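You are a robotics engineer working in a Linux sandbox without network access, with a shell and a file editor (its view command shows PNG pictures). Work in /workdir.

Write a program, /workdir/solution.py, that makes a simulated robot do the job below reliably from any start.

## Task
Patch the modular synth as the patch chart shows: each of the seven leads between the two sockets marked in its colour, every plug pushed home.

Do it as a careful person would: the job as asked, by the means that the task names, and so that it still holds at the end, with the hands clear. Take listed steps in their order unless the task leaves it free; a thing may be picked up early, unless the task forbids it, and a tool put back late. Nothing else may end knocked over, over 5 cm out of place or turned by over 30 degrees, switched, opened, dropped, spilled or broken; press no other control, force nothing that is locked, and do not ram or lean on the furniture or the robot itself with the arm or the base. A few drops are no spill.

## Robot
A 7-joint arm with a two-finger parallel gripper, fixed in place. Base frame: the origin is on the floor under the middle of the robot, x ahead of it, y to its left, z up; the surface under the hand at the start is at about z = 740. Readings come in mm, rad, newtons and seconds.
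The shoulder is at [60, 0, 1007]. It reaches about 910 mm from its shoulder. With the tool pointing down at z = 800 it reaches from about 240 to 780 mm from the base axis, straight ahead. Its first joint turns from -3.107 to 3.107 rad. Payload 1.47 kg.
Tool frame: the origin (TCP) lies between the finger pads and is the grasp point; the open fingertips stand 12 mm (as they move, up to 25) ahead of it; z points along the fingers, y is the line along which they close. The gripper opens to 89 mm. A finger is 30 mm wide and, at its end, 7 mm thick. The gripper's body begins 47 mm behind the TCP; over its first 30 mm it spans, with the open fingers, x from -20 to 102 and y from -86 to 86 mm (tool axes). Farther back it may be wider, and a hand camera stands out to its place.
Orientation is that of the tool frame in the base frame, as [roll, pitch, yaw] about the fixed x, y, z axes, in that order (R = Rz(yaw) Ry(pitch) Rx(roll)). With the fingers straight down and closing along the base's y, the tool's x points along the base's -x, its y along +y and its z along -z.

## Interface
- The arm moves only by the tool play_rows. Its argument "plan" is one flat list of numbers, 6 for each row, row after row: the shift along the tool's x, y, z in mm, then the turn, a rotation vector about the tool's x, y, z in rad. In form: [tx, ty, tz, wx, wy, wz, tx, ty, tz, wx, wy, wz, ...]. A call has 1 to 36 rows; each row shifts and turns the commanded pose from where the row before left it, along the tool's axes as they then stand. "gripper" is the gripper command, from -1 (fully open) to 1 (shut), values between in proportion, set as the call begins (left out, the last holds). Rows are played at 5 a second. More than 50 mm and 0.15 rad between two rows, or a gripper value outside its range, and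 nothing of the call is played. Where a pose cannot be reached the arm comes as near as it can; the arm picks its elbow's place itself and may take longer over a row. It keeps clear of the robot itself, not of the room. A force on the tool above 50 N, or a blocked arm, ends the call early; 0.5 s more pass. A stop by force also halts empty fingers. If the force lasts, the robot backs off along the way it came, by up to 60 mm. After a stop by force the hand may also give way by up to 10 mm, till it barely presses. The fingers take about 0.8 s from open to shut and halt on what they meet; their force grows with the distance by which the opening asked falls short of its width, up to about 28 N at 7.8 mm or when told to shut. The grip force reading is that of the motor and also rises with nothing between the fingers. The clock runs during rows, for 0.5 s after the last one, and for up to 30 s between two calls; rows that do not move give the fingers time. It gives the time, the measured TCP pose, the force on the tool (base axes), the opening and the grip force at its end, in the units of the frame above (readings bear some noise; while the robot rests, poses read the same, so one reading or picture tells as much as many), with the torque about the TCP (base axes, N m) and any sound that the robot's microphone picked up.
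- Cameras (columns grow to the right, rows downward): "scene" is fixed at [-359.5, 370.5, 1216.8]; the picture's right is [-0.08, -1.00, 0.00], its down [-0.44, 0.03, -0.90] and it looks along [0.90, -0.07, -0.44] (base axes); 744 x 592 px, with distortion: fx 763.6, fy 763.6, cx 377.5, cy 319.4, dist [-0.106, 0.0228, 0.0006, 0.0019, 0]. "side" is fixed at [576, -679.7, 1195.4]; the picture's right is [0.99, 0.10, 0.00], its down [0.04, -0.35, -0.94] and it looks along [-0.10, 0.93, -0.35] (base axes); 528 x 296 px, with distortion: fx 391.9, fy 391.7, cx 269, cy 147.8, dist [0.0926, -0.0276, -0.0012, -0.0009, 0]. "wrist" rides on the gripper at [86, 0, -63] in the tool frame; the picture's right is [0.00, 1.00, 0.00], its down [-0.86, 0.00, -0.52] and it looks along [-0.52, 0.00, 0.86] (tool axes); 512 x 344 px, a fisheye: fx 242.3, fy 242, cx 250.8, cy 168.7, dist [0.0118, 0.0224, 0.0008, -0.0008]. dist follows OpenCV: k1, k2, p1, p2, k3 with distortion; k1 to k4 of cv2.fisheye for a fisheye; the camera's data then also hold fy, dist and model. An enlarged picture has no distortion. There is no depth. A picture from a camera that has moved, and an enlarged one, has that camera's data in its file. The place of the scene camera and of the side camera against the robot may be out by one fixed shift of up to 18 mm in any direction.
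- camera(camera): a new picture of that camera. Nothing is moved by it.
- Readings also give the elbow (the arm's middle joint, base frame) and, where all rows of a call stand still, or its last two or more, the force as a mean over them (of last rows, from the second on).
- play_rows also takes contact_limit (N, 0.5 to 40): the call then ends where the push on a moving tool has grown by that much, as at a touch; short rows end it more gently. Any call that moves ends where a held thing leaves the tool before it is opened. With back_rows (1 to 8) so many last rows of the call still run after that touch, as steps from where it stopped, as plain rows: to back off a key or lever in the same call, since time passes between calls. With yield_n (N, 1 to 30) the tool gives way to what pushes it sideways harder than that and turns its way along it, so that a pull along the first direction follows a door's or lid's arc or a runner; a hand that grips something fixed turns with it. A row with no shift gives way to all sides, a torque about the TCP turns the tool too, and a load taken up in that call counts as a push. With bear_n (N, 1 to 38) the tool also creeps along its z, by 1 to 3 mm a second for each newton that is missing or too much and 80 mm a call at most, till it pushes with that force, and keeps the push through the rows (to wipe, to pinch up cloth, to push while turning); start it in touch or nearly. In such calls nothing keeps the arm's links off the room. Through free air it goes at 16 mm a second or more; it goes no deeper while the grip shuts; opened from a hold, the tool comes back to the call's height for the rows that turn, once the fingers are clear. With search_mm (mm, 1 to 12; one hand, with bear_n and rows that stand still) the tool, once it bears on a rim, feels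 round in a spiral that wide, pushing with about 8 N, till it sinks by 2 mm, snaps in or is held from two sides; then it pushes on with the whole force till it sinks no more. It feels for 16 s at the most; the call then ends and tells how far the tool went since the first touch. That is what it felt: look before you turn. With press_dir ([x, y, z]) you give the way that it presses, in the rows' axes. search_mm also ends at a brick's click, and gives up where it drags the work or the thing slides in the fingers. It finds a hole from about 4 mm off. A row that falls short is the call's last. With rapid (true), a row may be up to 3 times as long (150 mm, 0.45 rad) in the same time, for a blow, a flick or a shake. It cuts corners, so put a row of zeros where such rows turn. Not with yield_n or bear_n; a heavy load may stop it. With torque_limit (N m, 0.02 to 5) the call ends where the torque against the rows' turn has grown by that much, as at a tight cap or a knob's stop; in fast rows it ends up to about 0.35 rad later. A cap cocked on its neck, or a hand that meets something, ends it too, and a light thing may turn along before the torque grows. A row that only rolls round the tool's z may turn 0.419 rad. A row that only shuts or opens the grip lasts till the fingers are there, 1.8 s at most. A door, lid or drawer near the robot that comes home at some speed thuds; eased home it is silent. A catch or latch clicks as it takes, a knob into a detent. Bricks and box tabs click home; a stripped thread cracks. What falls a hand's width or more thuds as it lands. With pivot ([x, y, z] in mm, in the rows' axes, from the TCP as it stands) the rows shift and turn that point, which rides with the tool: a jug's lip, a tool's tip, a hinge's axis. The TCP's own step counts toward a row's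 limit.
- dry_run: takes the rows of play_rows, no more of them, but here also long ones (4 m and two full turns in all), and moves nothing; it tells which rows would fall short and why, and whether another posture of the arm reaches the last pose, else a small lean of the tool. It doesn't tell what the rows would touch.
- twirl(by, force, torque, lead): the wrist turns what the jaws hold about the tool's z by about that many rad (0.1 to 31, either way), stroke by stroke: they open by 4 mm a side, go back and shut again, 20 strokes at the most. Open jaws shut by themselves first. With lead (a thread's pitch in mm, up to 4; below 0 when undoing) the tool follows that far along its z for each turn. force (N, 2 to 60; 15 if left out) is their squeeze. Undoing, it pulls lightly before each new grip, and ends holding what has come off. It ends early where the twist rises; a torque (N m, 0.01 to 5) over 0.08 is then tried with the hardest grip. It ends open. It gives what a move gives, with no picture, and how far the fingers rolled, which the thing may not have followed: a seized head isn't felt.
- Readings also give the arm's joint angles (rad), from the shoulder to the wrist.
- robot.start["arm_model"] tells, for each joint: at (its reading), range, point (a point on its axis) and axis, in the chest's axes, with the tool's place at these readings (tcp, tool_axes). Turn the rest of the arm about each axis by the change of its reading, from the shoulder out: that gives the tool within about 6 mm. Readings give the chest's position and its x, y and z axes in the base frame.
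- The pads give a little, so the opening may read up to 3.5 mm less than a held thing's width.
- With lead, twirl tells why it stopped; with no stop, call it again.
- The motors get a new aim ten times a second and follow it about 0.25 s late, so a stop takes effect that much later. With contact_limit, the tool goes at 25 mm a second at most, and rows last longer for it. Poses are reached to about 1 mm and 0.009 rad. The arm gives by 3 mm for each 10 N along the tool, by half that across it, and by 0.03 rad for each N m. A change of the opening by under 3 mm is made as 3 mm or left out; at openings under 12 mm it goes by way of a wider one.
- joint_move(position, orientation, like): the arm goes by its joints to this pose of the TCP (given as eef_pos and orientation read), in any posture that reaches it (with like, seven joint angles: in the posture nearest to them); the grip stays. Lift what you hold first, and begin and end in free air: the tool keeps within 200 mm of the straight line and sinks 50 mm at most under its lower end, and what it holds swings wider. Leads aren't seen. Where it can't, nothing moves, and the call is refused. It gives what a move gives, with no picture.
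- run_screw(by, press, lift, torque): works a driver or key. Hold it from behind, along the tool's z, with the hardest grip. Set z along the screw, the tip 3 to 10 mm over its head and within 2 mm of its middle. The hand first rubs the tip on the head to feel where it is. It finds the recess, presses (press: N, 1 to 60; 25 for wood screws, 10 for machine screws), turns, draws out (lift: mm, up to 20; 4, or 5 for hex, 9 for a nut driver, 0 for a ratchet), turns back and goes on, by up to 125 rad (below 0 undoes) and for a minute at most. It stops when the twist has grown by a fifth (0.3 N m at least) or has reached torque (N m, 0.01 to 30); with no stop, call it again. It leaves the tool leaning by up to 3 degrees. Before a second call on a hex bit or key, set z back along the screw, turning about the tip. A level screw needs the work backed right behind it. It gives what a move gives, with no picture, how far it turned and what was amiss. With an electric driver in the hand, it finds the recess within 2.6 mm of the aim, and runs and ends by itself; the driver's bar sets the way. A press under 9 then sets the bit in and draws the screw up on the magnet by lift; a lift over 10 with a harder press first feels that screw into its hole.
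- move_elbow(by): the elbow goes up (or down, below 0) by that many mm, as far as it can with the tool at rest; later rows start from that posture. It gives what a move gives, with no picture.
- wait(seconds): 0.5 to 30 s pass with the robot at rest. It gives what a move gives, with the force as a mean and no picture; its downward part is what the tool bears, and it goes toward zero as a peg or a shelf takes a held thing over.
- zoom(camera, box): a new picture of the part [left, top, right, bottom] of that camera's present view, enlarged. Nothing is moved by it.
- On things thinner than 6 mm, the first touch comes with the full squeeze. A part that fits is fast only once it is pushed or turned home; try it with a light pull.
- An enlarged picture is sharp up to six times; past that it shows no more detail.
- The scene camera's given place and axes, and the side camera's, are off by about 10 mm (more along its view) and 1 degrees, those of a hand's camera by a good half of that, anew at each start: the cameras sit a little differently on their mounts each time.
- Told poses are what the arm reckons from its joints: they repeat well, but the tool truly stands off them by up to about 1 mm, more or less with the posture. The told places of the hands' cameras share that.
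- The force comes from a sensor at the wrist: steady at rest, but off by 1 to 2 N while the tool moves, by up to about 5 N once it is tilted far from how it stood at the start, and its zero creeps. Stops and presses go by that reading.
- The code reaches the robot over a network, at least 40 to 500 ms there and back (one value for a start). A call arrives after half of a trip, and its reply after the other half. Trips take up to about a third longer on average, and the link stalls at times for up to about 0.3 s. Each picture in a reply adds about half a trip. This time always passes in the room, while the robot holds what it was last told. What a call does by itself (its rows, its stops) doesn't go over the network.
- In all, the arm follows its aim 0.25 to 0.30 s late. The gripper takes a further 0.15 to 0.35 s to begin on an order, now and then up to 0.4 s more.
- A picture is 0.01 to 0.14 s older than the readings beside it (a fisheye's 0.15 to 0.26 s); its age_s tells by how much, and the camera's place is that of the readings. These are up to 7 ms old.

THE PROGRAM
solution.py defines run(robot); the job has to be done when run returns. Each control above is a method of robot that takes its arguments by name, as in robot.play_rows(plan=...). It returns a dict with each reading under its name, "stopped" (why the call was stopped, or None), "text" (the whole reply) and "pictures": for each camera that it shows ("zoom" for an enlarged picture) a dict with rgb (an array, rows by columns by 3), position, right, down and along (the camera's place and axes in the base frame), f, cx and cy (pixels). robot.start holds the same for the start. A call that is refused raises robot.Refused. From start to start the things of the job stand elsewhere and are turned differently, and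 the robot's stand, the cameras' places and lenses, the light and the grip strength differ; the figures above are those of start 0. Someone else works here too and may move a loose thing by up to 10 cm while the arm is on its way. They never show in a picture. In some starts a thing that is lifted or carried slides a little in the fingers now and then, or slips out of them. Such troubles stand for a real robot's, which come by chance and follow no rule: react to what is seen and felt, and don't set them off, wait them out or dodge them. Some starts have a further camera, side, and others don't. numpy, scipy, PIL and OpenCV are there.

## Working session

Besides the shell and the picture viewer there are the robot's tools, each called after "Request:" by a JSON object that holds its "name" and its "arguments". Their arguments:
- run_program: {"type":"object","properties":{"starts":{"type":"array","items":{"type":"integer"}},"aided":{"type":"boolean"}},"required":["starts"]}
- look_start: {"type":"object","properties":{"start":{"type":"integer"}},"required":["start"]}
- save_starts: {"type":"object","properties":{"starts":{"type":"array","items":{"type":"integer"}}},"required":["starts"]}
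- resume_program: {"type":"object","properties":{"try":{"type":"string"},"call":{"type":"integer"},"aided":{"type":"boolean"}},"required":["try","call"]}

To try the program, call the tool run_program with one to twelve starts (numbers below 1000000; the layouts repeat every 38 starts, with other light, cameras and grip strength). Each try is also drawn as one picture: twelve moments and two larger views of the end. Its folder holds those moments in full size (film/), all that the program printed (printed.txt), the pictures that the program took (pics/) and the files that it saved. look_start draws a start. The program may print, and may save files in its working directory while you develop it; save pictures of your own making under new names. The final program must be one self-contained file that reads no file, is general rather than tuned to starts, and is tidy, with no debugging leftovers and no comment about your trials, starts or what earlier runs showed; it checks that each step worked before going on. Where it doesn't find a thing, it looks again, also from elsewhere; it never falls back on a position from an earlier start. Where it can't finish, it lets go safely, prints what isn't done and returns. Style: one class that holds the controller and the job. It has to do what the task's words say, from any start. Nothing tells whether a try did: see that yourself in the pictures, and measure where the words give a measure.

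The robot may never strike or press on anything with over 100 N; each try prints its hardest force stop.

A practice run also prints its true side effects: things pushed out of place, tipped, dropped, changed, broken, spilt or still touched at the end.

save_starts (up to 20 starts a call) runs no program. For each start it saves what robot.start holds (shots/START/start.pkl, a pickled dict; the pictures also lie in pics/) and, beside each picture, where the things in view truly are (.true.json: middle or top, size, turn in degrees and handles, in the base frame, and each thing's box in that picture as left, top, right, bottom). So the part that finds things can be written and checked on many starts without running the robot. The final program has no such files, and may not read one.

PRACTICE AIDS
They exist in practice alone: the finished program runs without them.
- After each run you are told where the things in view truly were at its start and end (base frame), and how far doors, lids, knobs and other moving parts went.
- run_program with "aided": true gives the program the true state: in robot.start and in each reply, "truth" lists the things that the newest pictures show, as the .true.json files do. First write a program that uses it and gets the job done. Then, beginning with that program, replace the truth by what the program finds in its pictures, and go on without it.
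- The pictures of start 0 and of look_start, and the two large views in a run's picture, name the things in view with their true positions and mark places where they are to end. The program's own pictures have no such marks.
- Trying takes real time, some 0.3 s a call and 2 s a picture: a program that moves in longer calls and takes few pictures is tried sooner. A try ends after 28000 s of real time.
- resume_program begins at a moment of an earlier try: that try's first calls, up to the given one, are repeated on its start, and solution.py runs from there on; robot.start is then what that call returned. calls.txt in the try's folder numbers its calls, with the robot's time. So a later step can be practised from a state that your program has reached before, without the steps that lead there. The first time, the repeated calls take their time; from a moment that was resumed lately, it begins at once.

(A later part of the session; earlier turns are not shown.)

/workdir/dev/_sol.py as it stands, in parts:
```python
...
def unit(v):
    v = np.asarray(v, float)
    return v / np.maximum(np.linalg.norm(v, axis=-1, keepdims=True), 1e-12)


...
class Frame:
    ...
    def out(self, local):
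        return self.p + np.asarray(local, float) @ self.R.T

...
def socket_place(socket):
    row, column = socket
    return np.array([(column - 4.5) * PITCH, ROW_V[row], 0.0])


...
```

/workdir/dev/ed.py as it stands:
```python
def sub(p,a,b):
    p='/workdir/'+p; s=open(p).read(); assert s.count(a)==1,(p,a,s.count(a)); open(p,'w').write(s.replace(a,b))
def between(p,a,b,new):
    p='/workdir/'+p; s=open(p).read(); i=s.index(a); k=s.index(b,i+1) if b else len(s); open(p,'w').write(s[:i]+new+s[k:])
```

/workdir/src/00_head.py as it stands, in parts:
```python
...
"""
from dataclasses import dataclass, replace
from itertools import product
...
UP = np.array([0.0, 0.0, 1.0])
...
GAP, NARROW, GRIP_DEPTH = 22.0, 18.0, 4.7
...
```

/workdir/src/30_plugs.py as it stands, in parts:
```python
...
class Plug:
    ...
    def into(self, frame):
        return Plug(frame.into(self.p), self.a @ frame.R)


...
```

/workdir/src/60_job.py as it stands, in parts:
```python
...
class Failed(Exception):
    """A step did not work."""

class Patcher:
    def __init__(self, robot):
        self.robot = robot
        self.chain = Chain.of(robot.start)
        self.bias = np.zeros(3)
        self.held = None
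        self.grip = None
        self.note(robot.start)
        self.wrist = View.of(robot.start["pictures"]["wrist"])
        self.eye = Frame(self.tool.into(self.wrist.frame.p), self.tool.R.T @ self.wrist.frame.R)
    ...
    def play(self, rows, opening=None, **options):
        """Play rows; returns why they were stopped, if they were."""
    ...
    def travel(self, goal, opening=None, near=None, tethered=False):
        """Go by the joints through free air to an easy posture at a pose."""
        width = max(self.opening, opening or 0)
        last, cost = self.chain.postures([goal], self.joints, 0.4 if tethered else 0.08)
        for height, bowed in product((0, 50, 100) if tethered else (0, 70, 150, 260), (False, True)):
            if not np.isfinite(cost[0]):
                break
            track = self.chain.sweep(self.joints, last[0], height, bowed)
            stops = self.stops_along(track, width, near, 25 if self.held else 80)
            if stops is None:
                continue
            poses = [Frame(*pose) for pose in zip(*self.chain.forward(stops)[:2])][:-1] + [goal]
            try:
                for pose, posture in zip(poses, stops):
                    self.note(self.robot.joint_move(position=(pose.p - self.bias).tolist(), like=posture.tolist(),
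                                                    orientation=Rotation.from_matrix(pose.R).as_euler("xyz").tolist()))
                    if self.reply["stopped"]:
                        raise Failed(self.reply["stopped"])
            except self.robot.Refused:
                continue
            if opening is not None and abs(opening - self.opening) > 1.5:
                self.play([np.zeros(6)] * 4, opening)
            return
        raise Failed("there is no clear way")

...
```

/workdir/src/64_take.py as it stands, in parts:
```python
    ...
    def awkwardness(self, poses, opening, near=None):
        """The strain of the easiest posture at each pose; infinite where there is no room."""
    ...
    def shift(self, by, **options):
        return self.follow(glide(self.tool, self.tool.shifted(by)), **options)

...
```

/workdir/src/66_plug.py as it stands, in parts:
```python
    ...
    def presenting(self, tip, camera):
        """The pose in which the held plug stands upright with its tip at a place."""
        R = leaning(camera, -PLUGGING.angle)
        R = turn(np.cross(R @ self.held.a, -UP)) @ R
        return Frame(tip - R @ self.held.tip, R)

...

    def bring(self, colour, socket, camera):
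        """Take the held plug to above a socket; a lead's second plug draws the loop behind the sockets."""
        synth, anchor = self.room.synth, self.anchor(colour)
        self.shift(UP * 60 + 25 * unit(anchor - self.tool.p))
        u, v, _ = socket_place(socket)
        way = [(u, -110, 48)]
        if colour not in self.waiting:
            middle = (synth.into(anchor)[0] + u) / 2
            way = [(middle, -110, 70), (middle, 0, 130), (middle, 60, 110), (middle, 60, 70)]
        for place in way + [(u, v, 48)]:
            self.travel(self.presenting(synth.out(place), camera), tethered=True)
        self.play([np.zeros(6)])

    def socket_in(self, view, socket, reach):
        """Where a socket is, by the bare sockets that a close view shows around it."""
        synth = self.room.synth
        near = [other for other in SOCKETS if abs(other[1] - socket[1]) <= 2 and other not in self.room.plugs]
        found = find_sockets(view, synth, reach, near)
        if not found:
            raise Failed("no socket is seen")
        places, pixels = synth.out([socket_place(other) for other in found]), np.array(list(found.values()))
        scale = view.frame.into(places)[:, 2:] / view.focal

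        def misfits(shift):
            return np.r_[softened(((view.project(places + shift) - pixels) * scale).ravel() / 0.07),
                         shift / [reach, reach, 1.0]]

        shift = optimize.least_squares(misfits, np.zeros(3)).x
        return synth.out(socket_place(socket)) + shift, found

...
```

```bash
cd /workdir; cat src/20_synth.py src/25_chart.py src/30_plugs.py
```

```text
# ---------------------------------------------------------------- finding the synth

def shade(view):
    """+1 where the picture is light grey, -1 where it is black, 0 where it is coloured."""
    rgb = cv2.GaussianBlur(view.rgb.astype(np.float32), (0, 0), 0.8) + 4
    light = rgb.mean(-1)
    level = np.percentile(light, 90)
    pale = np.clip((rgb.min(-1) / rgb.max(-1) - 0.5) / 0.2, 0, 1)
    return (np.clip((light / level - 0.45) / 0.3, 0, 1) * pale
            - np.clip((0.5 - light / level) / 0.2, 0, 1)).astype(np.float32)


def stripes(u, v, v_range):
    """The modules' pattern of light (+1) and black (-1), 0 off the panel."""
    column = np.floor(u / PITCH + 5)
    inside = (column >= 0) & (column < 10) & (v > v_range[0]) & (v < v_range[1])
    return np.where(np.isin(column, LIGHT_COLUMNS), 0.8, -1.2) * inside


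def stripe_scores(view, cell, xs, ys, yaws):
    """How well the panel's stripes fit the view, by yaw and place in the plane of the panel."""
    values, valid = view.sample(plane_grid(upright(0, 0, TABLE + PANEL_HEIGHT, 0), xs, ys), shade(view))
    seen = values * valid
    seen -= cv2.GaussianBlur(seen, (0, 0), 50 / cell)
    dx, dy = np.meshgrid(*[np.arange(-int(205 / cell), int(205 / cell) + 1) * cell] * 2)
    scores = []
    for c, s in zip(np.cos(yaws), np.sin(yaws)):
        pattern = stripes(c * dx + s * dy, c * dy - s * dx, PANEL_V).astype(np.float32)
        scores.append(cv2.filter2D(seen, -1, pattern / np.abs(pattern).sum(), borderType=cv2.BORDER_CONSTANT))
    return np.array(scores)


def synth_candidates(views, count=3):
    """Likely frames of the synth within reach and facing the robot, best first."""
    cell, yaws = 5.0, np.radians(np.arange(-180, 180, 3))
    xs, ys = np.arange(-300, 1000, cell), np.arange(-1000, 1000, cell)
    total = 0
    for view in views:
        scores = stripe_scores(view, cell, xs, ys, yaws)
        total = total + 0.3 * scores + ndimage.maximum_filter(scores, (3, 7, 7))
    x, y = np.meshgrid(xs, ys)
    facing = np.cos(yaws)[:, None, None] * y - np.sin(yaws)[:, None, None] * x
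    total[(facing < 200) | (np.hypot(x, y) > 820)] = -9
    found = []
    for _ in range(count):
        k, row, column = np.unravel_index(total.argmax(), total.shape)
        found.append(upright(xs[column], ys[row], TABLE + PANEL_HEIGHT, yaws[k]))
        total[:, np.hypot(x - xs[column], y - ys[row]) < 80] = -9
    return found


def synth_near(view, guess, reach):
    """The frame within reach of a guess at which the stripes fit this view best, and the fit."""
    cell = 2.0
    yaws = np.arctan2(guess.R[1, 0], guess.R[0, 0]) + np.radians(np.arange(-6, 6.1, 0.75)) * reach / 30
    span = np.arange(-210 - reach, 211 + reach, cell)
    scores = stripe_scores(view, cell, guess.p[0] + span, guess.p[1] + span, yaws)
    scores[:, np.hypot(*np.meshgrid(span, span)) > reach] = -9
    k, row, column = np.unravel_index(scores.argmax(), scores.shape)
    return upright(guess.p[0] + span[column], guess.p[1] + span[row], guess.p[2], yaws[k]), scores.max()


def socket_middle(view, grey, place):
    """The middle of the bare socket near a place, about which it looks the same after half a turn."""
    cell = 0.25
    span = np.arange(-21, 22) * cell
    window = np.hypot(*np.meshgrid(span, span)) < 5.2
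    for _ in range(6):
        patch, valid = view.sample(plane_grid(place, span, span), grey)
        patch = cv2.GaussianBlur(patch, (0, 0), 1.2)
        dv, du = np.gradient(patch + patch[::-1, ::-1], cell)
        odd = (patch - patch[::-1, ::-1])[window]
        step = np.linalg.lstsq(np.column_stack([du[window], dv[window]]), -odd, rcond=None)[0]
        place = Frame(place.out(np.r_[np.clip(step, -0.4, 0.4), 0]), place.R)
    if valid.all() and odd.std() < 0.45 * patch[window].std() and np.abs(step).max() < 0.05:
        return place.p
    return None


def find_sockets(view, synth, reach, sockets=SOCKETS):
    """Pixels of the bare sockets that are seen, all shifted alike by up to reach from where expected."""
    cell, slack = 0.5, 1.0 + 0.12 * reach
    span = np.arange(-reach - 6, reach + 6.01, cell)
    r = np.hypot(*np.meshgrid(*[np.arange(-8, 9) * cell] * 2))
    hole, nut = r < 1.6, (r > 2.4) & (r < 3.6)
    kernel = (nut / nut.sum() - hole / hole.sum()).astype(np.float32)
    grey = np.sqrt(view.rgb.astype(np.float32).mean(-1))
    responses = {}
    for socket in sockets:
        patch, valid = view.sample(plane_grid(Frame(synth.out(socket_place(socket)), synth.R), span, span), grey)
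        responses[socket] = np.clip(cv2.filter2D(patch, -1, kernel), 0, None) * valid
    u, v = np.meshgrid(span, span)
    votes = sum(cv2.GaussianBlur(np.minimum(response, 2), (0, 0), 0.6 * slack / cell)
                for response in responses.values())
    best = (votes * (np.hypot(u, v) <= reach)).argmax()
    nearby = np.hypot(u - u.flat[best], v - v.flat[best]) <= slack
    found = {}
    for socket, response in responses.items():
        k = (response * nearby).argmax()
        if response.flat[k] * nearby.flat[k] > 0.7:
            guess = Frame(synth.out(socket_place(socket) + [u.flat[k], v.flat[k], 0]), synth.R)
            middle = socket_middle(view, grey, guess)
            if middle is not None:
                found[socket] = view.project(middle)
    return found


def mounted(view, mount):
    """The view with its camera's told place corrected by the error of its mount."""
    told = view.frame
    return replace(view, frame=Frame(told.out(mount[:3]), told.R @ turn(mount[3:])))


def unmounted(view, mount):
    R = view.frame.R @ turn(-mount[3:])
    return replace(view, frame=Frame(view.frame.p - R @ mount[:3], R))


def fit_synth(sightings, synth):
    """Synth frame, error of the camera's mount and misfit (mm) from (view, socket pixels) pairs."""
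    start = np.r_[synth.p[:2], TABLE + PANEL_HEIGHT, bearing_of(synth.R[:, 0])]
    synth_spread = np.array([30, 30, 1.0, 0.1])
    mount_spread = np.array([5, 5, 5, 0.008, 0.008, 0.008])
    posture_spread = np.array([0.4, 0.4, 0.4, 0.001, 0.001, 0.001])
    data = [(view, np.array([socket_place(s) for s in found]), np.array(list(found.values())))
            for view, found in sightings]

    def misfits(x):
        frame = upright(*(start + x[:4] * synth_spread))
        parts = []
        for k, (view, places, pixels) in enumerate(data):
            seen = mounted(view, x[4:10] * mount_spread + x[10 + 6 * k:16 + 6 * k] * posture_spread)
            points = frame.out(places)
            scale = seen.frame.into(points)[:, 2:] / seen.focal
            parts.append(((seen.project(points) - pixels) * scale).ravel())
        return np.concatenate(parts)

    x = optimize.least_squares(lambda x: np.r_[softened(misfits(x) / 0.08), x],
                               np.zeros(10 + 6 * len(data)), max_nfev=60).x
    return upright(*(start + x[:4] * synth_spread)), x[4:10] * mount_spread, np.median(np.abs(misfits(x)))


# ---------------------------------------------------------------- reading the chart

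def chart_frame(synth, u, v, yaw, height=CHART_HEIGHT, lean=CHART_LEAN):
    right = turn(UP * yaw) @ synth.R[:, 0]
    return Frame(synth.out([u, v, height - PANEL_HEIGHT]),
                 axes(np.cross(right, UP) * np.cos(lean) + UP * np.sin(lean), right))


def find_chart(view, synth):
    """The frame of the chart behind the synth, and how well its drawing fits (up to 1)."""
    grey = cv2.GaussianBlur(np.log(view.rgb.astype(np.float32).mean(-1) + 20), (0, 0), 1.2)
    cell = 4.0
    us, vs, wide = np.arange(-184, 185, cell), np.arange(-48, 97, cell), np.arange(-520, 521, cell)
    drawing = np.minimum(stripes(*np.meshgrid(us, vs), PANEL_V), 0).astype(np.float32)
    best = -1, None
    for yaw in np.radians(np.arange(-36, 37, 4)):
        for v in np.arange(150, 360, 12):
            frame = chart_frame(synth, 0, v, yaw)
            strip = view.sample(plane_grid(frame, wide * CHART_SCALE, vs * CHART_SCALE), grey)[0]
            fits = cv2.matchTemplate(strip, drawing, cv2.TM_CCOEFF_NORMED)[0]
            along = (wide[fits.argmax()] - us[0]) * CHART_SCALE
            if fits.max() > best[0]:
                best = fits.max(), (along * np.cos(yaw), v + along * np.sin(yaw), yaw, CHART_HEIGHT, CHART_LEAN)

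    def misfit(x):
        frame = chart_frame(synth, *(best[1] + x * [8, 8, 0.04, 5, 0.03]))
        seen = view.sample(plane_grid(frame, us * CHART_SCALE, vs * CHART_SCALE), grey)[0]
        return 0.002 * (x[3:] ** 2).sum() - np.corrcoef(seen.ravel(), drawing.ravel())[0, 1]

    fit = optimize.minimize(misfit, np.zeros(5), method="Nelder-Mead",
                            options={"initial_simplex": np.vstack([np.zeros(5), np.eye(5)]), "xatol": 0.03})
    return chart_frame(synth, *(best[1] + fit.x * [8, 8, 0.04, 5, 0.03])), -fit.fun


def patch_colour(view, frame, place, half):
    span = np.linspace(-half, half, 7)
    values, valid = view.sample(plane_grid(Frame(frame.out(place), frame.R), span, span))
    return np.median(values.reshape(-1, 3), 0) if valid.all() else np.full(3, np.nan)


def light_grey(view, frame, scale=1.0):
    """The colour of the light modules, on the synth or on its drawing."""
    places = [socket_place((0, column)) + [side, 0, 0] for column in LIGHT_COLUMNS for side in (-12, 12)]
    return np.nanmedian([patch_colour(view, frame, place * scale, 2) for place in places], 0)


def read_chart(view, chart):
    """The sockets marked in each colour."""
    grey = light_grey(view, chart, CHART_SCALE)
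    marked = {}
    for socket in SOCKETS:
        colour = patch_colour(view, chart, socket_place(socket) * CHART_SCALE, 2) / grey
        if colour.max() > 0.5:
            name = max(COLOURS, key=lambda name: unit(COLOURS[name]) @ unit(colour))
            marked.setdefault(name, []).append(socket)
    return marked


# ---------------------------------------------------------------- seeing plugs

@dataclass
class Plug:
    """The middle of a barrel's front shoulder, and the way its pin points."""
    p: np.ndarray
    a: np.ndarray

    def behind(self, length):
        return self.p - np.multiply.outer(length, self.a)

    @property
    def middle(self):
        return self.behind(BARREL_LENGTH / 2)

    @property
    def tip(self):
        return self.behind(-PIN_LENGTH)

    @property
    def back(self):
        return self.behind(PLUG_BACK)

    @property
    def bottom(self):
        """The height of the barrel's lowest point."""
        return self.behind([CHAMFER, BARREL_LENGTH])[:, 2].min() - BARREL_RADIUS * np.hypot(*self.a[:2])

    @property
    def on_table(self):
        """Whether it rests on the table, level or tipped a little by its cord."""
        return bool(abs(self.bottom - TABLE) < 3 and abs(self.a[2]) < 0.36)

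    def out_of(self, frame):
        return Plug(frame.out(self.p), frame.R @ self.a)

    def into(self, frame):
        return Plug(frame.into(self.p), self.a @ frame.R)


def tint(rgb):
    """Shares of red and blue in a colour, and, counting less, its brightness."""
    rgb = np.asarray(rgb, np.float32)
    total = rgb.sum(-1)
    return np.stack([rgb[..., 0] / total, rgb[..., 2] / total, 0.09 * np.log(total)], -1)


def likenesses(view, grey):
    """For each lead and pixel, 1 if it has the lead's colour, and 0 if another explains it better."""
    seen = tint((cv2.GaussianBlur(view.rgb.astype(np.float32), (0, 0), 0.7) + 2) / grey) - tint(WOOD)
    square = np.einsum("ijk,ijk->ij", seen, seen)
    shares, distances = [], []
    for way in tint([*COLOURS.values(), CHEEK, BLACK]) - tint(WOOD):
        shares.append(seen @ way / (way @ way))
        nearest = np.clip(shares[-1], 0.55, 1.25)
        distances.append(np.sqrt(np.abs(square + (way @ way) * nearest * (nearest - 2 * shares[-1]))))
    likes = {}
    for k, colour in enumerate(COLOURS):
        margin = np.min(distances[:k] + distances[k + 1:], 0) - distances[k]
        likes[colour] = np.clip(2.5 * shares[k] - 0.7, 0, 1) * np.clip(0.6 + margin / 0.03, 0, 1)
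    return likes


def plug_scores(view, colour, places, ways):
    """How much the view looks like a plug (up to 1) with its shoulder at each place."""
    side = unit(np.cross(ways, places - view.frame.p))
    score = 1.0
    for coloured, weight, along, across in (
            (True, 0.7, (2, 7, 12, 17, 22), (-3.5,)), (True, 0.7, (2, 7, 12, 17, 22), (3.5,)),
            (True, 0.6, (27, 31, 35, 40), (0,)), (False, 0.8, (2, 9, 16, 23), (-8, 8)),
            (False, 0.6, (33, 40), (-5, 5)), (False, 0.8, (-3.5, -8), (-3.2, 3.2))):
        s, w = (ticks.reshape(-1, 1) for ticks in np.meshgrid(along, across))
        values, valid = view.sample(places[:, None] - s * ways[:, None] + w * side[:, None], view.likes[colour])
        score = score * (1 - weight * np.where(valid, 1 - values if coloured else values, 0.5).mean(1))
    return score


def thick_spots(view, colour, count):
    """Pixels at which the colour lies as thick as on a barrel."""
    like = view.likes[colour]
    middle = view.rays(np.array(like.shape[::-1]) / 2)
    scale = view.focal[0] * max(-middle[2], 0.3) / (view.frame.p[2] - TABLE)
    spots = cv2.GaussianBlur(like, (0, 0), 3.5 * scale) - 0.8 * cv2.GaussianBlur(like, (0, 0), 10 * scale)
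    rows, columns = np.nonzero((spots == ndimage.maximum_filter(spots, int(14 * scale) | 1)) & (spots > 0.22))
    return np.column_stack([columns, rows])[np.argsort(-spots[rows, columns])[:count]]


def way_of(bearing, pitch):
    return np.stack([np.cos(bearing) * np.cos(pitch), np.sin(bearing) * np.cos(pitch), np.sin(pitch)], -1)


def guess_plugs(views, colour, heights, pitches, count=10):
    """Plugs seen in the first view, as (score in all views, plug), best first.

    Their barrels' middles are sought at these heights, and their pins at these pitches.
    """
    grid = np.stack(np.meshgrid(heights, np.radians(np.arange(0, 360, 15)), pitches, [-5, 0, 5], [0]), -1)
    spread = np.array([3.0 * (len(heights) > 1), 0.12, 0.15 * (len(pitches) > 1), 2.5, 1.5])
    random, eye, found = np.random.default_rng(0), views[0].frame.p, []
    for ray in views[0].rays(thick_spots(views[0], colour, count)):
        trials = grid.reshape(-1, 5)
        for shrink in (1, 0.7, 0.4, 0.25, 0):
            height, bearing, pitch, ahead, aside = trials.T
            ways = way_of(bearing, pitch)
            places = (eye + np.outer((height - eye[2]) / min(ray[2], -0.1), ray)
                      + (BARREL_LENGTH / 2 + ahead[:, None]) * ways
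                      + aside[:, None] * way_of(bearing + np.pi / 2, 0 * pitch))
            scores = np.prod([plug_scores(view, colour, places, ways) for view in views], 0)
            best = np.argsort(-scores)[:5]
            trials = np.repeat(trials[best], 60, 0) + random.normal(size=(300, 5)) * spread * shrink
        found.append((scores[best[0]] ** (1 / len(views)), Plug(places[best[0]], ways[best[0]])))
    kept = []
    for score, plug in sorted(found, key=lambda pair: -pair[0]):
        if all(np.linalg.norm(plug.middle - other.middle) > 9 for _, other in kept):
            kept.append((score, plug))
    return kept


def outline(plug, eye, whole=True):
    """Points on a plug's outline as seen from the eye, or only on its front; and points 1 mm outside."""
    sight = unit(plug.p - eye)
    side = unit(np.cross(plug.a, sight))
    facing, beyond = plug.a @ sight, np.cross(side, plug.a)
    along = np.r_[np.linspace(2, 22, 9), 24.5, 25.0, 29, 32, 34.5] if whole else np.linspace(1.5, 4.5, 3)
    radii, further = (np.interp(s, *PROFILE)[:, None] for s in (along, along + 0.1))
    taper = (further - radii) / 0.1
    rolled = np.clip(-taper * facing / np.sqrt(1.001 - facing ** 2), -0.8, 0.8)
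    points, normals = [], []
    for sign in (1, -1):
        spokes = rolled * beyond + sign * np.sqrt(1 - rolled ** 2) * side
        points.append(plug.behind(along) + radii * spokes)
        normals.append(unit(spokes + taper * plug.a))
    angles = np.radians(np.outer([1, -1], np.linspace(6 if facing > 0 else 30, 60, 5))).reshape(-1, 1)
    spokes = -np.sign(facing) * np.cos(angles) * beyond + np.sin(angles) * side
    normals.append(unit(np.cos(angles) * np.cross(sight, side) + np.sin(angles) * side * abs(facing)))
    wide = (normals[-1] * (spokes - plug.a)).sum(1, keepdims=True) > 0
    points.append(plug.p + (BARREL_RADIUS - CHAMFER) * spokes + wide * CHAMFER * (spokes - plug.a))
    points = np.vstack(points)
    return points, points + np.vstack(normals)


def edge_offsets(view, colour, plug, reach, whole):
    """How far outside its outline's points a plug's edge is seen (mm), and where one is seen."""
    points, outside = outline(plug, view.frame.p, whole)
    pixel = np.linalg.norm(plug.p - view.frame.p) / view.focal[0]
    step = pixel / 2
    gap = int(max(5, 0.5 / step))
    offsets = np.arange(-int(reach / step) - gap, int(reach / step) + gap + 1) * step
    lines = points[:, None] + offsets[:, None] * (outside - points)[:, None]
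    rgb, valid = view.sample(lines, cv2.GaussianBlur(view.rgb.astype(np.float32), (0, 0), 1.0))
    own = view.sample(lines, view.likes[colour])[0]
    slope = np.linalg.norm(np.gradient(rgb, axis=1), axis=-1)[:, gap:-gap]
    strength = slope * own[:, :-2 * gap] * (1 - 0.7 * own[:, 2 * gap:])
    offsets = offsets[gap:-gap]
    peak = offsets[(strength / (1 + (offsets / reach) ** 2)).argmax(1)]
    weights = slope ** 3 * (np.abs(offsets - peak[:, None]) < 2.2 * pixel) + 1e-9
    return weights @ offsets / weights.sum(1), valid.all(1) & (strength.max(1) > 0.4)


def fit_plug(views, colour, plug, prior=None, reaches=(3.0, 1.5, 0.9), whole=True):
    """The plug whose outline fits the views, and the share of its outline that is seen to fit.

    `prior` gives further errors of a plug, in spreads, from what else is known of it.
    """
    guess = plug
    tilt = axes(plug.a, np.cross(plug.a, views[0].frame.p - plug.p))

    def plug_of(x):
        a = unit(tilt @ [0.1 * x[3], 0.1 * x[4], 1.0])
        return Plug(guess.middle + 3 * x[:3] + a * BARREL_LENGTH / 2, a)

    def in_views(x):
        plug = plug_of(x)
        shifts = np.vstack([np.zeros(3), 0.7 * x[5:].reshape(-1, 3)])
        return [Plug(plug.p + shift, plug.a) for shift in shifts]

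    def misfits(x, edges):
        parts = []
        for view, plug, (pixels, normals, seen) in zip(views, in_views(x), edges):
            at = view.project(outline(plug, view.frame.p, whole)[0])
            parts.append((((at - pixels) * normals).sum(1))[seen])
        return np.concatenate(parts)

    x = np.zeros(2 + 3 * len(views))
    for reach in reaches:
        edges = []
        for view, plug in zip(views, in_views(x)):
            offsets, seen = edge_offsets(view, colour, plug, reach, whole)
            at, outside = (view.project(points) for points in outline(plug, view.frame.p, whole))
            scale = np.linalg.norm(outside - at, axis=1, keepdims=True) + 1e-9
            spread = np.hypot(0.35, scale * 0.06 * reach)
            edges.append((at + offsets[:, None] * (outside - at), (outside - at) / scale / spread, seen))
        x = optimize.least_squares(
            lambda x: np.r_[softened(misfits(x, edges)), x * np.where(np.arange(len(x)) < 5, 0.4, 1.0),
                            prior(plug_of(x)) if prior else []], x, max_nfev=12).x
    return plug_of(x), (np.abs(misfits(x, edges)) < 2.5).sum() / sum(len(edge[2]) for edge in edges)


def resting_on(level, spread, known, angle_spread):
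    """The prior of a plug that rests on a level surface, pitched about as known."""
    return lambda plug: [(plug.bottom - level) / spread, (plug.a[2] - known.a[2]) / angle_spread]


def near_to(known, eye, depth_spread, angle_spread):
    """The prior of a plug whose distance from the eye and whose direction are about known."""
    return lambda plug: np.r_[(plug.behind(20) - known.behind(20)) @ unit(known.p - eye) / depth_spread,
                              (plug.a - known.a) / angle_spread]
```

```bash
cd /workdir; cat dev/rec.py dev/e6.py dev/e8.py dev/mk.py dev/show.sh dev/ck.py dev/t1.py dev/ed.py
```

```text
import pickle, time, sys, os, traceback
np.set_printoptions(precision=2, suppress=True, linewidth=200)
LOG=open('log.txt','a',buffering=1)
def log(*a): print(*a,file=LOG)
class Rec:
    """dev proxy: logs calls"""
    def __init__(s, robot, n=0):
        s._r=robot; s.start=robot.start; s.Refused=robot.Refused; s.n=n; s.t0=time.time(); s.truth=robot.start.get('truth'); s.t=robot.start.get('t',0); s.maxf=0
    def __getattr__(s, name):
        f=getattr(s._r,name)
        def call(**k):
            s.n+=1
            try: r=f(**k)
            except s.Refused as e: log(f'   [{s.n}] {name} REFUSED',str(e)[:150]); raise
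            if r.get('truth') is not None and r.get('pictures'): s.truth=r['truth']
            o={a:(np.round(b,2).tolist() if isinstance(b,(list,float)) else b) for a,b in k.items() if a not in('plan','like','orientation','position','press_dir')}
            if 'eef_pos' in r:
                s.t=r['t']
                log(f"   [{s.n} t={r['t']}] {name} {len(k.get('plan',[]))//6} {o or ''} p={r['eef_pos']} F={r['wrist_force']} w={r['gripper_width']} q={np.round(r['joint angles'],1).tolist()}", r.get('heard',''), (r['stopped'] or '')[:70], r.get('fell short',''))
            else:
                log(f"   [{s.n}] {name} {o}")
                if name=='zoom' and k['camera']=='wrist' and J[0] is not None and DISC:
                    j=J[0]; v=View.of(r['pictures']['zoom']); R=v.frame.R@j.eye.R.T; p=v.frame.p-R@j.eye.p
                    log('   disc base',p-j.tool.p,'cam',v.frame.p-j.tool.out(j.eye.p),'rot(mrad)',1000*turn_between(j.tool.R,R),'z',j.tool.R[:,2],'x',j.tool.R[:,0])
            return r
        return call
def fmt(x):
    if isinstance(x,Plug): return f'Plug({x.p},{x.a})'
    if isinstance(x,Grip): return f'Grip({np.degrees(x.angle):.0f},{x.side},{x.along:.0f},{np.degrees(x.roll):.0f})'
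    if isinstance(x,View): return 'V'
    if isinstance(x,Frame): return f'F({x.p})'
    if isinstance(x,(list,tuple)): return '['+','.join(fmt(y) for y in x[:4])+']'
    if isinstance(x,dict): return str(list(x))
    if isinstance(x,(float,np.floating)): return f'{x:.2f}'
    return str(x)
J=[None]; DISC=False
def checkpoint(tag):
    j=J[0]; d={k:v for k,v in j.__dict__.items() if k not in('robot','reply','random')}
    d['sightings']=[(replace(v,rgb=v.rgb[:,:,:0],likes=None),f) for v,f in d['sightings']]
    d['litter']={c:np.packbits(m) for c,m in j.litter.maps.items()}
    def plain(x):
        if hasattr(x,'__dataclass_fields__'): return ('@',type(x).__name__,{k:plain(v) for k,v in x.__dict__.items()})
        if isinstance(x,dict): return {k:plain(v) for k,v in x.items()}
        if isinstance(x,(list,tuple)): return type(x)(plain(y) for y in x)
        return x
    os.makedirs('ck',exist_ok=True); pickle.dump(plain(d),open(f'ck_{j.robot.n}.pkl','wb')); log(f'CK {j.robot.n} {tag}')
def restore(robot,tr,n):
    def back(x):
        if isinstance(x,tuple) and len(x)==3 and isinstance(x[0],str) and x[0]=='@': return globals()[x[1]](**{k:back(v) for k,v in x[2].items()})
        if isinstance(x,dict): return {k:back(v) for k,v in x.items()}
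        if isinstance(x,(list,tuple)): return type(x)(back(y) for y in x)
        return x
    j=Patcher.__new__(Patcher); j.__dict__=back(pickle.load(open(f'/workdir/runs/{tr}/ck_{n}.pkl','rb')))
    L=Litter()
    for c,m in j.litter.items(): L.maps[c]=np.unpackbits(m)[:L.maps[c].size].reshape(L.maps[c].shape).astype(bool)
    j.litter=L; j.robot=Rec(robot,n); j.reply=robot.start
    j.__dict__.setdefault('bias',np.zeros(3)); j.random=np.random.default_rng(1); j.__dict__.setdefault('doubt',0.0)
    if j.grip==PLUGGING: j.grip=PLUGGING
    J[0]=j; return j
SNAP=set()
def snap(tag,cams=('scene',)):
    j=J[0]
    for cam in cams:
        try:
            v=View.of(J[1]['pictures'][cam]); c=v.project(j.room.synth.out([0,-50,40])); s=v.focal[0]*270/np.linalg.norm(j.room.synth.p-v.frame.p)
            H,W=v.rgb.shape[:2]
            r=j.robot.zoom(camera=cam,box=[int(max(0,c[0]-s)),int(max(0,c[1]-.8*s)),int(min(W,c[0]+s)),int(min(H,c[1]+.8*s))])
            cv2.imwrite(f'd_{j.robot.n:04d}_{tag}.jpg',r['pictures']['zoom']['rgb'][...,::-1])
        except Exception as e: log('snap failed',e)
def trace(owner,names):
    for name in names:
        def wrap(f,name=name):
            def g(*a,**k):
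                args=a[1:] if owner is Patcher else a
                if owner is Patcher: log(f'> {name}',*map(fmt,args))
                try: r=f(*a,**k)
                except Failed as e: log(f'! {name} Failed: {e}'); raise
                j=J[0]
                if r is not None or name in('check_held',): log(f'< {name}',fmt(r),*(['held',fmt(j.held)] if name in('aim','check_held') else []))
                if name in SNAP: snap(name)
                return r
            return g
        if owner is Patcher: setattr(Patcher,name,wrap(getattr(Patcher,name)))
        else: globals()[name]=wrap(globals()[name])
trace(Patcher,'find_synth read_patch calibrate survey locate plugs_near grasp release hoist lay_down spot_for take check_held bring aim socket_in set_in push_home plug_in camera_for sight_synth'.split())
trace(None,['fit_plug'])
def near(tag,point,r=70):
    j=J[0]; v=View.of(J[1]['pictures']['scene']); c=v.project(point); s=max(45,v.focal[0]*r/np.linalg.norm(point-v.frame.p))
    H,W=v.rgb.shape[:2]
    a=j.robot.zoom(camera='scene',box=[int(max(0,c[0]-s)),int(max(0,c[1]-.8*s)),int(min(W,c[0]+s)),int(min(H,c[1]+.8*s))])['pictures']['zoom']['rgb']
    cv2.imwrite(f'n_{j.robot.n:04d}_{tag}.jpg',a[...,::-1])
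def here(robot,tr,ck,n,start):
    j=restore(robot,tr,ck); j.robot.n=n; J.append(pickle.load(open(f'/workdir/shots/{start}/start.pkl','rb')))
    j.note(j.robot.wait(seconds=0.5)); return j
def run(robot):
    j=Patcher(Rec(robot)); J[0]=j; J.append(robot.start)
    SNAP.update('lay_down bring push_home'.split())
    try:
        j.prepare(); checkpoint('prepared')
        for colour,socket in plugging_order(j.patch)[:4]:
            ok=j.plug_in(colour,socket); print(colour,socket,ok,j.robot.t); checkpoint(f'{colour} {socket}')
            if not ok: break
    except Exception as e: print(repr(e)); log(traceback.format_exc())
def run(robot):
    j=here(robot,'020_start0',23,74,0)
    place=np.array([395.36,345.64,793.58]); sh=np.array([396.13,346.38,800.3]); cam=-2.29
    def shot(t): near(t,place+UP*30); j.picture(place+UP*15,45)
    shot('in')
    j.play([np.zeros(6)]*3,opening=NARROW); shot('open')
    j.nudge(j.pushing(sh,cam,0.0),0.6); shot('vertical')
    j.play([np.zeros(6)]*2,opening=0); shot('closed')
    for force in (14,22,30,38):
        j.play([np.zeros(6)] * 6, bear_n=force, yield_n=1, press_dir=(-UP @ j.tool.R).tolist())
    shot('pushed')
import sys,glob
src=''.join(open(f).read() for f in sorted(glob.glob('/workdir/src/*.py')))
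for n in sys.argv[1:]: src+='\n\n'+open(f'/workdir/dev/{n}.py').read()
compile(src,'solution.py','exec'); open('/workdir/solution.py','w').write(src); print(len(src.splitlines()),'lines')
#!/bin/bash
# show.sh RUN [from] [n]
grep -v -e "zoom {" -e "^ *File" -e '\^\^' /workdir/runs/$1/log.txt | sed -e "s/play_rows/r/; s/'contact_limit'/lim/; s/stopped in row \([0-9]*\).*/STOP\1/; s/  */ /g; s/'gripper'/g/; s/'bear_n'/bear/; s/, 'yield_n': 1//; s/, / /g" | { if [ -z "$Q" ]; then sed -e 's/ q=\[[^]]*\]//'; else cat; fi; } | cut -c1-160 | tail -n +${2:-1} | head -${3:-200}
import sys,json,re,numpy as np,cv2,glob,pickle,types,os
sys.path.insert(0,'/workdir/dev')
S=types.ModuleType('S'); sys.modules['S']=S
exec(''.join(open(f).read() for f in sorted(glob.glob('/workdir/src/*.py'))),S.__dict__)
np.set_printoptions(precision=2,suppress=True,linewidth=200)
def job(tr,n):
    def back(x):
        if isinstance(x,tuple) and len(x)==3 and isinstance(x[0],str) and x[0]=='@': return getattr(S,x[1])(**{k:back(v) for k,v in x[2].items()})
        if isinstance(x,dict): return {k:back(v) for k,v in x.items()}
        if isinstance(x,(list,tuple)): return type(x)(back(y) for y in x)
        return x
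    j=S.Patcher.__new__(S.Patcher); j.__dict__=back(pickle.load(open(f'/workdir/runs/{tr}/ck_{n}.pkl','rb')))
    L=S.Litter()
    for c,m in j.litter.items(): L.maps[c]=np.unpackbits(m)[:L.maps[c].size].reshape(L.maps[c].shape).astype(bool)
    j.litter=L; return j
def view(j,run,n):
    d=json.load(open(f'/workdir/runs/{run}/pics/{n:03d}_zoom.json')); d['rgb']=cv2.imread(f'/workdir/runs/{run}/pics/{n:03d}_zoom.png')[...,::-1].copy()
    v=S.mounted(S.View.of(d),j.mount); v.likes=S.likenesses(v,j.grey); return v
from ck import *
import time
j=job('020_start5',sorted(int(f.split('_')[-1][:-4]) for f in glob.glob('/workdir/runs/020_start5/ck_*.pkl'))[0])
j.random=np.random.default_rng(0); j.doubt=0
class R:
    class Refused(Exception): pass
    def joint_move(s,position,like,orientation):
        print('   jm',np.round(position),np.round(like,1)); return {'eef_pos':position,'orientation':orientation,'joint angles':like,'wrist_force':[0,0,0],'gripper_width':22 if not j.held else 10,'stopped':None}
j.robot=R()
pl=S.Plug(np.array([388,-385,745.5]),S.unit([.55,-.83,0]))
t=time.time(); j.travel(S.PLUGGING.before(pl),near=pl.p); print(time.time()-t)
j.travel(S.PLUGGING.on(pl).shifted(S.UP*60),near=pl.p)
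j.held=S.Plug(np.array([-2.6,0,38.5]),S.unit([.47,0,.88])); j.opening=10
t=time.time(); j.travel(j.presenting(j.room.synth.out(S.socket_place((1,0))+[0,-130,48]),-3.13),tethered=True); print(time.time()-t)
j.held=None
pl=S.Plug(np.array([350,-50,745.5]),S.unit([.2,.97,0]))
t=time.time(); j.travel(S.PLUGGING.before(pl),near=pl.p); print(time.time()-t)
pl=S.Plug(np.array([350,-250,745.5]),S.unit([.2,-.97,0]))
t=time.time(); j.travel(S.PLUGGING.before(pl),near=pl.p); print(time.time()-t)
def sub(p,a,b):
    p='/workdir/'+p; s=open(p).read(); assert s.count(a)==1,(p,a,s.count(a)); open(p,'w').write(s.replace(a,b))
def between(p,a,b,new):
    p='/workdir/'+p; s=open(p).read(); i=s.index(a); k=s.index(b,i+1) if b else len(s); open(p,'w').write(s[:i]+new+s[k:])
```

View /workdir/start0/pics/000_scene.png

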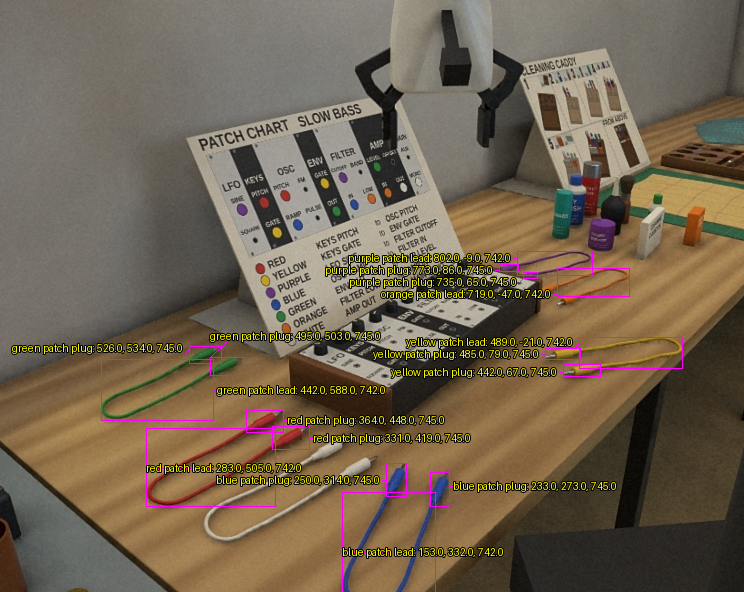

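```bash
cd /workdir/dev; python3 - <<'E'
from ed import *
sub('src/60_job.py','''class Patcher:
''','''class NoWay(Failed):
    """A move was not begun, for want of reach or room."""


class Patcher:
''')
sub('src/60_job.py','raise Failed("there is no clear way")','raise NoWay("there is no clear way")')
between('src/66_plug.py','    def bring(','    def socket_in','''    def bring(self, colour, socket, camera):
        """Take the held plug to above a socket; a lead's second plug draws the loop behind the sockets."""
        synth, anchor = self.room.synth, self.anchor(colour)
        self.shift(UP * 60 + 25 * unit(anchor - self.tool.p))
        u, v, _ = socket_place(socket)
        middle = u if colour in self.waiting else (synth.into(anchor)[0] + u) / 2
        entries = [self.presenting(synth.out([middle, ahead, height]), camera)
                   for ahead, height in ((-110, 55), (-70, 70), (-30, 85))]
        way = [pose for pose, strain in zip(entries, self.awkwardness(entries, GAP)) if strain < 1.2][:1]
        if colour not in self.waiting:
            way += [self.presenting(synth.out([middle, ahead, height]), camera)
                    for ahead, height in ((0, 130), (60, 110), (60, 70))]
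        for pose in way:
            with suppress(NoWay):
                self.travel(pose, tethered=True)
        self.travel(self.presenting(synth.out([u, v, 48]), camera), tethered=True)
        self.play([np.zeros(6)])

''')
sub('src/00_head.py','from dataclasses import','from contextlib import suppress\nfrom dataclasses import')
E
cd ..; python3 dev/mk.py rec e6
```

```text
1599 lines
```

Request:
{"name": "run_program", "arguments": {"starts": [0,1,5,8]}}

```text
start 0: the program ran to its end; ended at 100 s after 63 calls; force stops 0; side effects: none; picture: runs/022_start0/film.png
truly, at the start (base frame, mm): red patch lead middle [283.0, 505.0, 742.0]; red patch plug middle [331.0, 419.0, 745.0], turned -135.0 degrees; red patch plug middle [364.0, 448.0, 745.0], turned -135.0 degrees; yellow patch lead middle [489.0, -21.0, 742.0]; yellow patch plug middle [442.0, 67.0, 745.0], turned -162.0 degrees; yellow patch plug middle [485.0, 79.0, 745.0], turned -162.0 degrees; purple patch lead middle [802.0, -9.0, 742.0]; purple patch plug middle [735.0, 65.0, 745.0], turned -148.0 degrees; purple patch plug middle [773.0, 86.0, 745.0], turned -147.0 degrees; blue patch lead middle [153.0, 332.0, 742.0]; blue patch plug middle [233.0, 273.0, 745.0], turned -111.0 degrees; blue patch plug middle [250.0, 314.0, 745.0], turned -111.0 degrees; green patch lead middle [442.0, 588.0, 742.0]; green patch plug middle [495.0, 503.0, 745.0], turned -132.0 degrees; green patch plug middle [526.0, 534.0, 745.0], turned -132.0 degrees; orange patch lead middle [719.0, -47.0, 742.0]
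truly, at the end (base frame, mm): red patch lead middle [283.0, 505.0, 742.0]; red patch plug middle [331.0, 419.0, 745.0], turned -135.0 degrees; red patch plug middle [364.0, 448.0, 745.0], turned -135.0 degrees; yellow patch lead middle [489.0, -21.0, 742.0]; yellow patch plug middle [442.0, 67.0, 745.0], turned -165.0 degrees; yellow patch plug middle [485.0, 79.0, 745.0], turned -166.0 degrees; purple patch lead middle [458.0, 71.0, 745.0]; purple patch plug middle [372.0, 199.0, 746.0], turned -63.0 degrees; purple patch plug middle [605.0, 21.0, 746.0], turned -106.0 degrees; blue patch lead middle [153.0, 332.0, 742.0]; blue patch plug middle [233.0, 273.0, 745.0], turned -111.0 degrees; blue patch plug middle [250.0, 314.0, 745.0], turned -111.0 degrees; green patch lead middle [442.0, 588.0, 742.0]; green patch plug middle [495.0, 503.0, 745.0], turned -132.0 degrees; green patch plug middle [526.0, 534.0, 745.0], turned -132.0 degrees; orange patch lead middle [719.0, -47.0, 742.0]
TypeError("can't multiply sequence by non-int of type 'numpy.bool'")

start 1: the program ran to its end; ended at 109 s after 63 calls; force stops 0; side effects: none; picture: runs/022_start1/film.png
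truly, at the start (base frame, mm): red patch lead middle [328.0, 577.0, 744.0]; red patch plug middle [381.0, 492.0, 745.0], turned -138.0 degrees; red patch plug middle [408.0, 523.0, 745.0], turned -50.0 degrees; yellow patch lead middle [671.0, -27.0, 742.0]; yellow patch plug middle [603.0, 46.0, 745.0], turned -148.0 degrees; yellow patch plug middle [641.0, 68.0, 745.0], turned -147.0 degrees; purple patch lead middle [867.0, 93.0, 742.0]; purple patch plug middle [790.0, 156.0, 745.0], turned -140.0 degrees; purple patch plug middle [825.0, 183.0, 745.0], turned -139.0 degrees; blue patch lead middle [307.0, 375.0, 742.0]; blue patch plug middle [372.0, 300.0, 745.0], turned -124.0 degrees; blue patch plug middle [398.0, 335.0, 745.0], turned -124.0 degrees; green patch lead middle [374.0, 606.0, 744.0]; green patch plug middle [451.0, 551.0, 745.0], turned -109.0 degrees; green patch plug middle [476.0, 585.0, 745.0], turned -131.0 degrees; orange patch lead middle [794.0, 31.0, 742.0]
truly, at the end (base frame, mm): red patch lead middle [328.0, 577.0, 744.0]; red patch plug middle [381.0, 492.0, 745.0], turned -138.0 degrees; red patch plug middle [408.0, 523.0, 745.0], turned -50.0 degrees; yellow patch lead middle [671.0, -27.0, 743.0]; yellow patch plug middle [603.0, 46.0, 745.0], turned -150.0 degrees; yellow patch plug middle [641.0, 68.0, 746.0], turned -150.0 degrees; purple patch lead middle [518.0, 171.0, 743.0]; purple patch plug middle [449.0, 309.0, 746.0], turned -71.0 degrees; purple patch plug middle [657.0, 102.0, 746.0], turned -113.0 degrees; blue patch lead middle [307.0, 375.0, 742.0]; blue patch plug middle [372.0, 300.0, 745.0], turned -124.0 degrees; blue patch plug middle [398.0, 335.0, 745.0], turned -124.0 degrees; green patch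 lead middle [374.0, 606.0, 744.0]; green patch plug middle [451.0, 551.0, 745.0], turned -109.0 degrees; green patch plug middle [476.0, 585.0, 745.0], turned -131.0 degrees; orange patch lead middle [790.0, 29.0, 742.0]
TypeError("can't multiply sequence by non-int of type 'numpy.bool'")

start 5: the program ran to its end; ended at 93 s after 59 calls; force stops 0; side effects: none; picture: runs/022_start5/film.png
truly, at the start (base frame, mm): red patch lead middle [517.0, 242.0, 742.0]; red patch plug middle [484.0, 148.0, 745.0], turned 177.0 degrees; red patch plug middle [528.0, 143.0, 745.0], turned 176.0 degrees; yellow patch lead middle [297.0, -313.0, 742.0]; yellow patch plug middle [313.0, -214.0, 745.0], turned 160.0 degrees; yellow patch plug middle [354.0, -231.0, 745.0], turned 161.0 degrees; purple patch lead middle [523.0, -513.0, 744.0]; purple patch plug middle [538.0, -415.0, 745.0], turned -111.0 degrees; purple patch plug middle [572.0, -429.0, 745.0], turned 163.0 degrees; blue patch lead middle [367.0, 52.0, 742.0]; blue patch plug middle [351.0, -33.0, 745.0], turned 167.0 degrees; blue patch plug middle [393.0, -46.0, 745.0], turned 160.0 degrees; green patch lead middle [592.0, 229.0, 742.0]; green patch plug middle [598.0, 130.0, 745.0], turned -161.0 degrees; green patch plug middle [640.0, 142.0, 745.0], turned -161.0 degrees; orange patch lead middle [478.0, -487.0, 743.0]
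truly, at the end (base frame, mm): red patch lead middle [517.0, 242.0, 742.0]; red patch plug middle [484.0, 148.0, 745.0], turned 177.0 degrees; red patch plug middle [528.0, 143.0, 745.0], turned 176.0 degrees; yellow patch lead middle [297.0, -313.0, 743.0]; yellow patch plug middle [313.0, -214.0, 746.0], turned 157.0 degrees; yellow patch plug middle [354.0, -231.0, 745.0], turned 158.0 degrees; purple patch lead middle [311.0, -271.0, 745.0]; purple patch plug middle [364.0, -131.0, 746.0], turned -101.0 degrees; purple patch plug middle [366.0, -415.0, 746.0], turned -157.0 degrees; blue patch lead middle [367.0, 52.0, 742.0]; blue patch plug middle [351.0, -33.0, 745.0], turned 167.0 degrees; blue patch plug middle [393.0, -46.0, 745.0], turned 160.0 degrees; green patch lead middle [592.0, 229.0, 742.0]; green patch plug middle [598.0, 130.0, 745.0], turned -161.0 degrees; green patch plug middle [640.0, 142.0, 745.0], turned -161.0 degrees; orange patch lead middle [511.0, -465.0, 743.0]
TypeError("can't multiply sequence by non-int of type 'numpy.bool'")

start 8: the program ran to its end; ended at 60 s after 47 calls; force stops 0; side effects: mod purple lead b is still touched; picture: runs/022_start8/film.png
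truly, at the start (base frame, mm): red patch lead middle [515.0, 183.0, 742.0]; red patch plug middle [482.0, 90.0, 745.0], turned 175.0 degrees; red patch plug middle [525.0, 85.0, 745.0], turned 175.0 degrees; yellow patch lead middle [317.0, -362.0, 742.0]; yellow patch plug middle [270.0, -274.0, 745.0], turned -162.0 degrees; yellow patch plug middle [313.0, -262.0, 745.0], turned -161.0 degrees; purple patch lead middle [511.0, -578.0, 743.0]; purple patch plug middle [521.0, -479.0, 745.0], turned -109.0 degrees; purple patch plug middle [563.0, -492.0, 745.0], turned -180.0 degrees; blue patch lead middle [374.0, 20.0, 742.0]; blue patch plug middle [319.0, -62.0, 745.0], turned 161.0 degrees; blue patch plug middle [360.0, -78.0, 745.0], turned 160.0 degrees; green patch lead middle [592.0, 182.0, 742.0]; green patch plug middle [593.0, 83.0, 745.0], turned -163.0 degrees; green patch plug middle [636.0, 93.0, 745.0], turned -163.0 degrees; orange patch lead middle [530.0, -508.0, 743.0]
truly, at the end (base frame, mm): red patch lead middle [515.0, 183.0, 742.0]; red patch plug middle [482.0, 90.0, 745.0], turned 175.0 degrees; red patch plug middle [525.0, 85.0, 745.0], turned 175.0 degrees; yellow patch lead middle [317.0, -362.0, 742.0]; yellow patch plug middle [270.0, -274.0, 745.0], turned -162.0 degrees; yellow patch plug middle [313.0, -262.0, 745.0], turned -161.0 degrees; purple patch lead middle [513.0, -574.0, 760.0]; purple patch plug middle [522.0, -477.0, 746.0], turned -77.0 degrees; purple patch plug middle [562.0, -493.0, 801.0], turned -153.0 degrees; blue patch lead middle [374.0, 20.0, 742.0]; blue patch plug middle [319.0, -62.0, 745.0], turned 161.0 degrees; blue patch plug middle [360.0, -78.0, 745.0], turned 160.0 degrees; green patch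 lead middle [592.0, 182.0, 742.0]; green patch plug middle [593.0, 83.0, 745.0], turned -163.0 degrees; green patch plug middle [636.0, 93.0, 745.0], turned -163.0 degrees; orange patch lead middle [531.0, -507.0, 760.0]
NoWay('there is no clear way')
```

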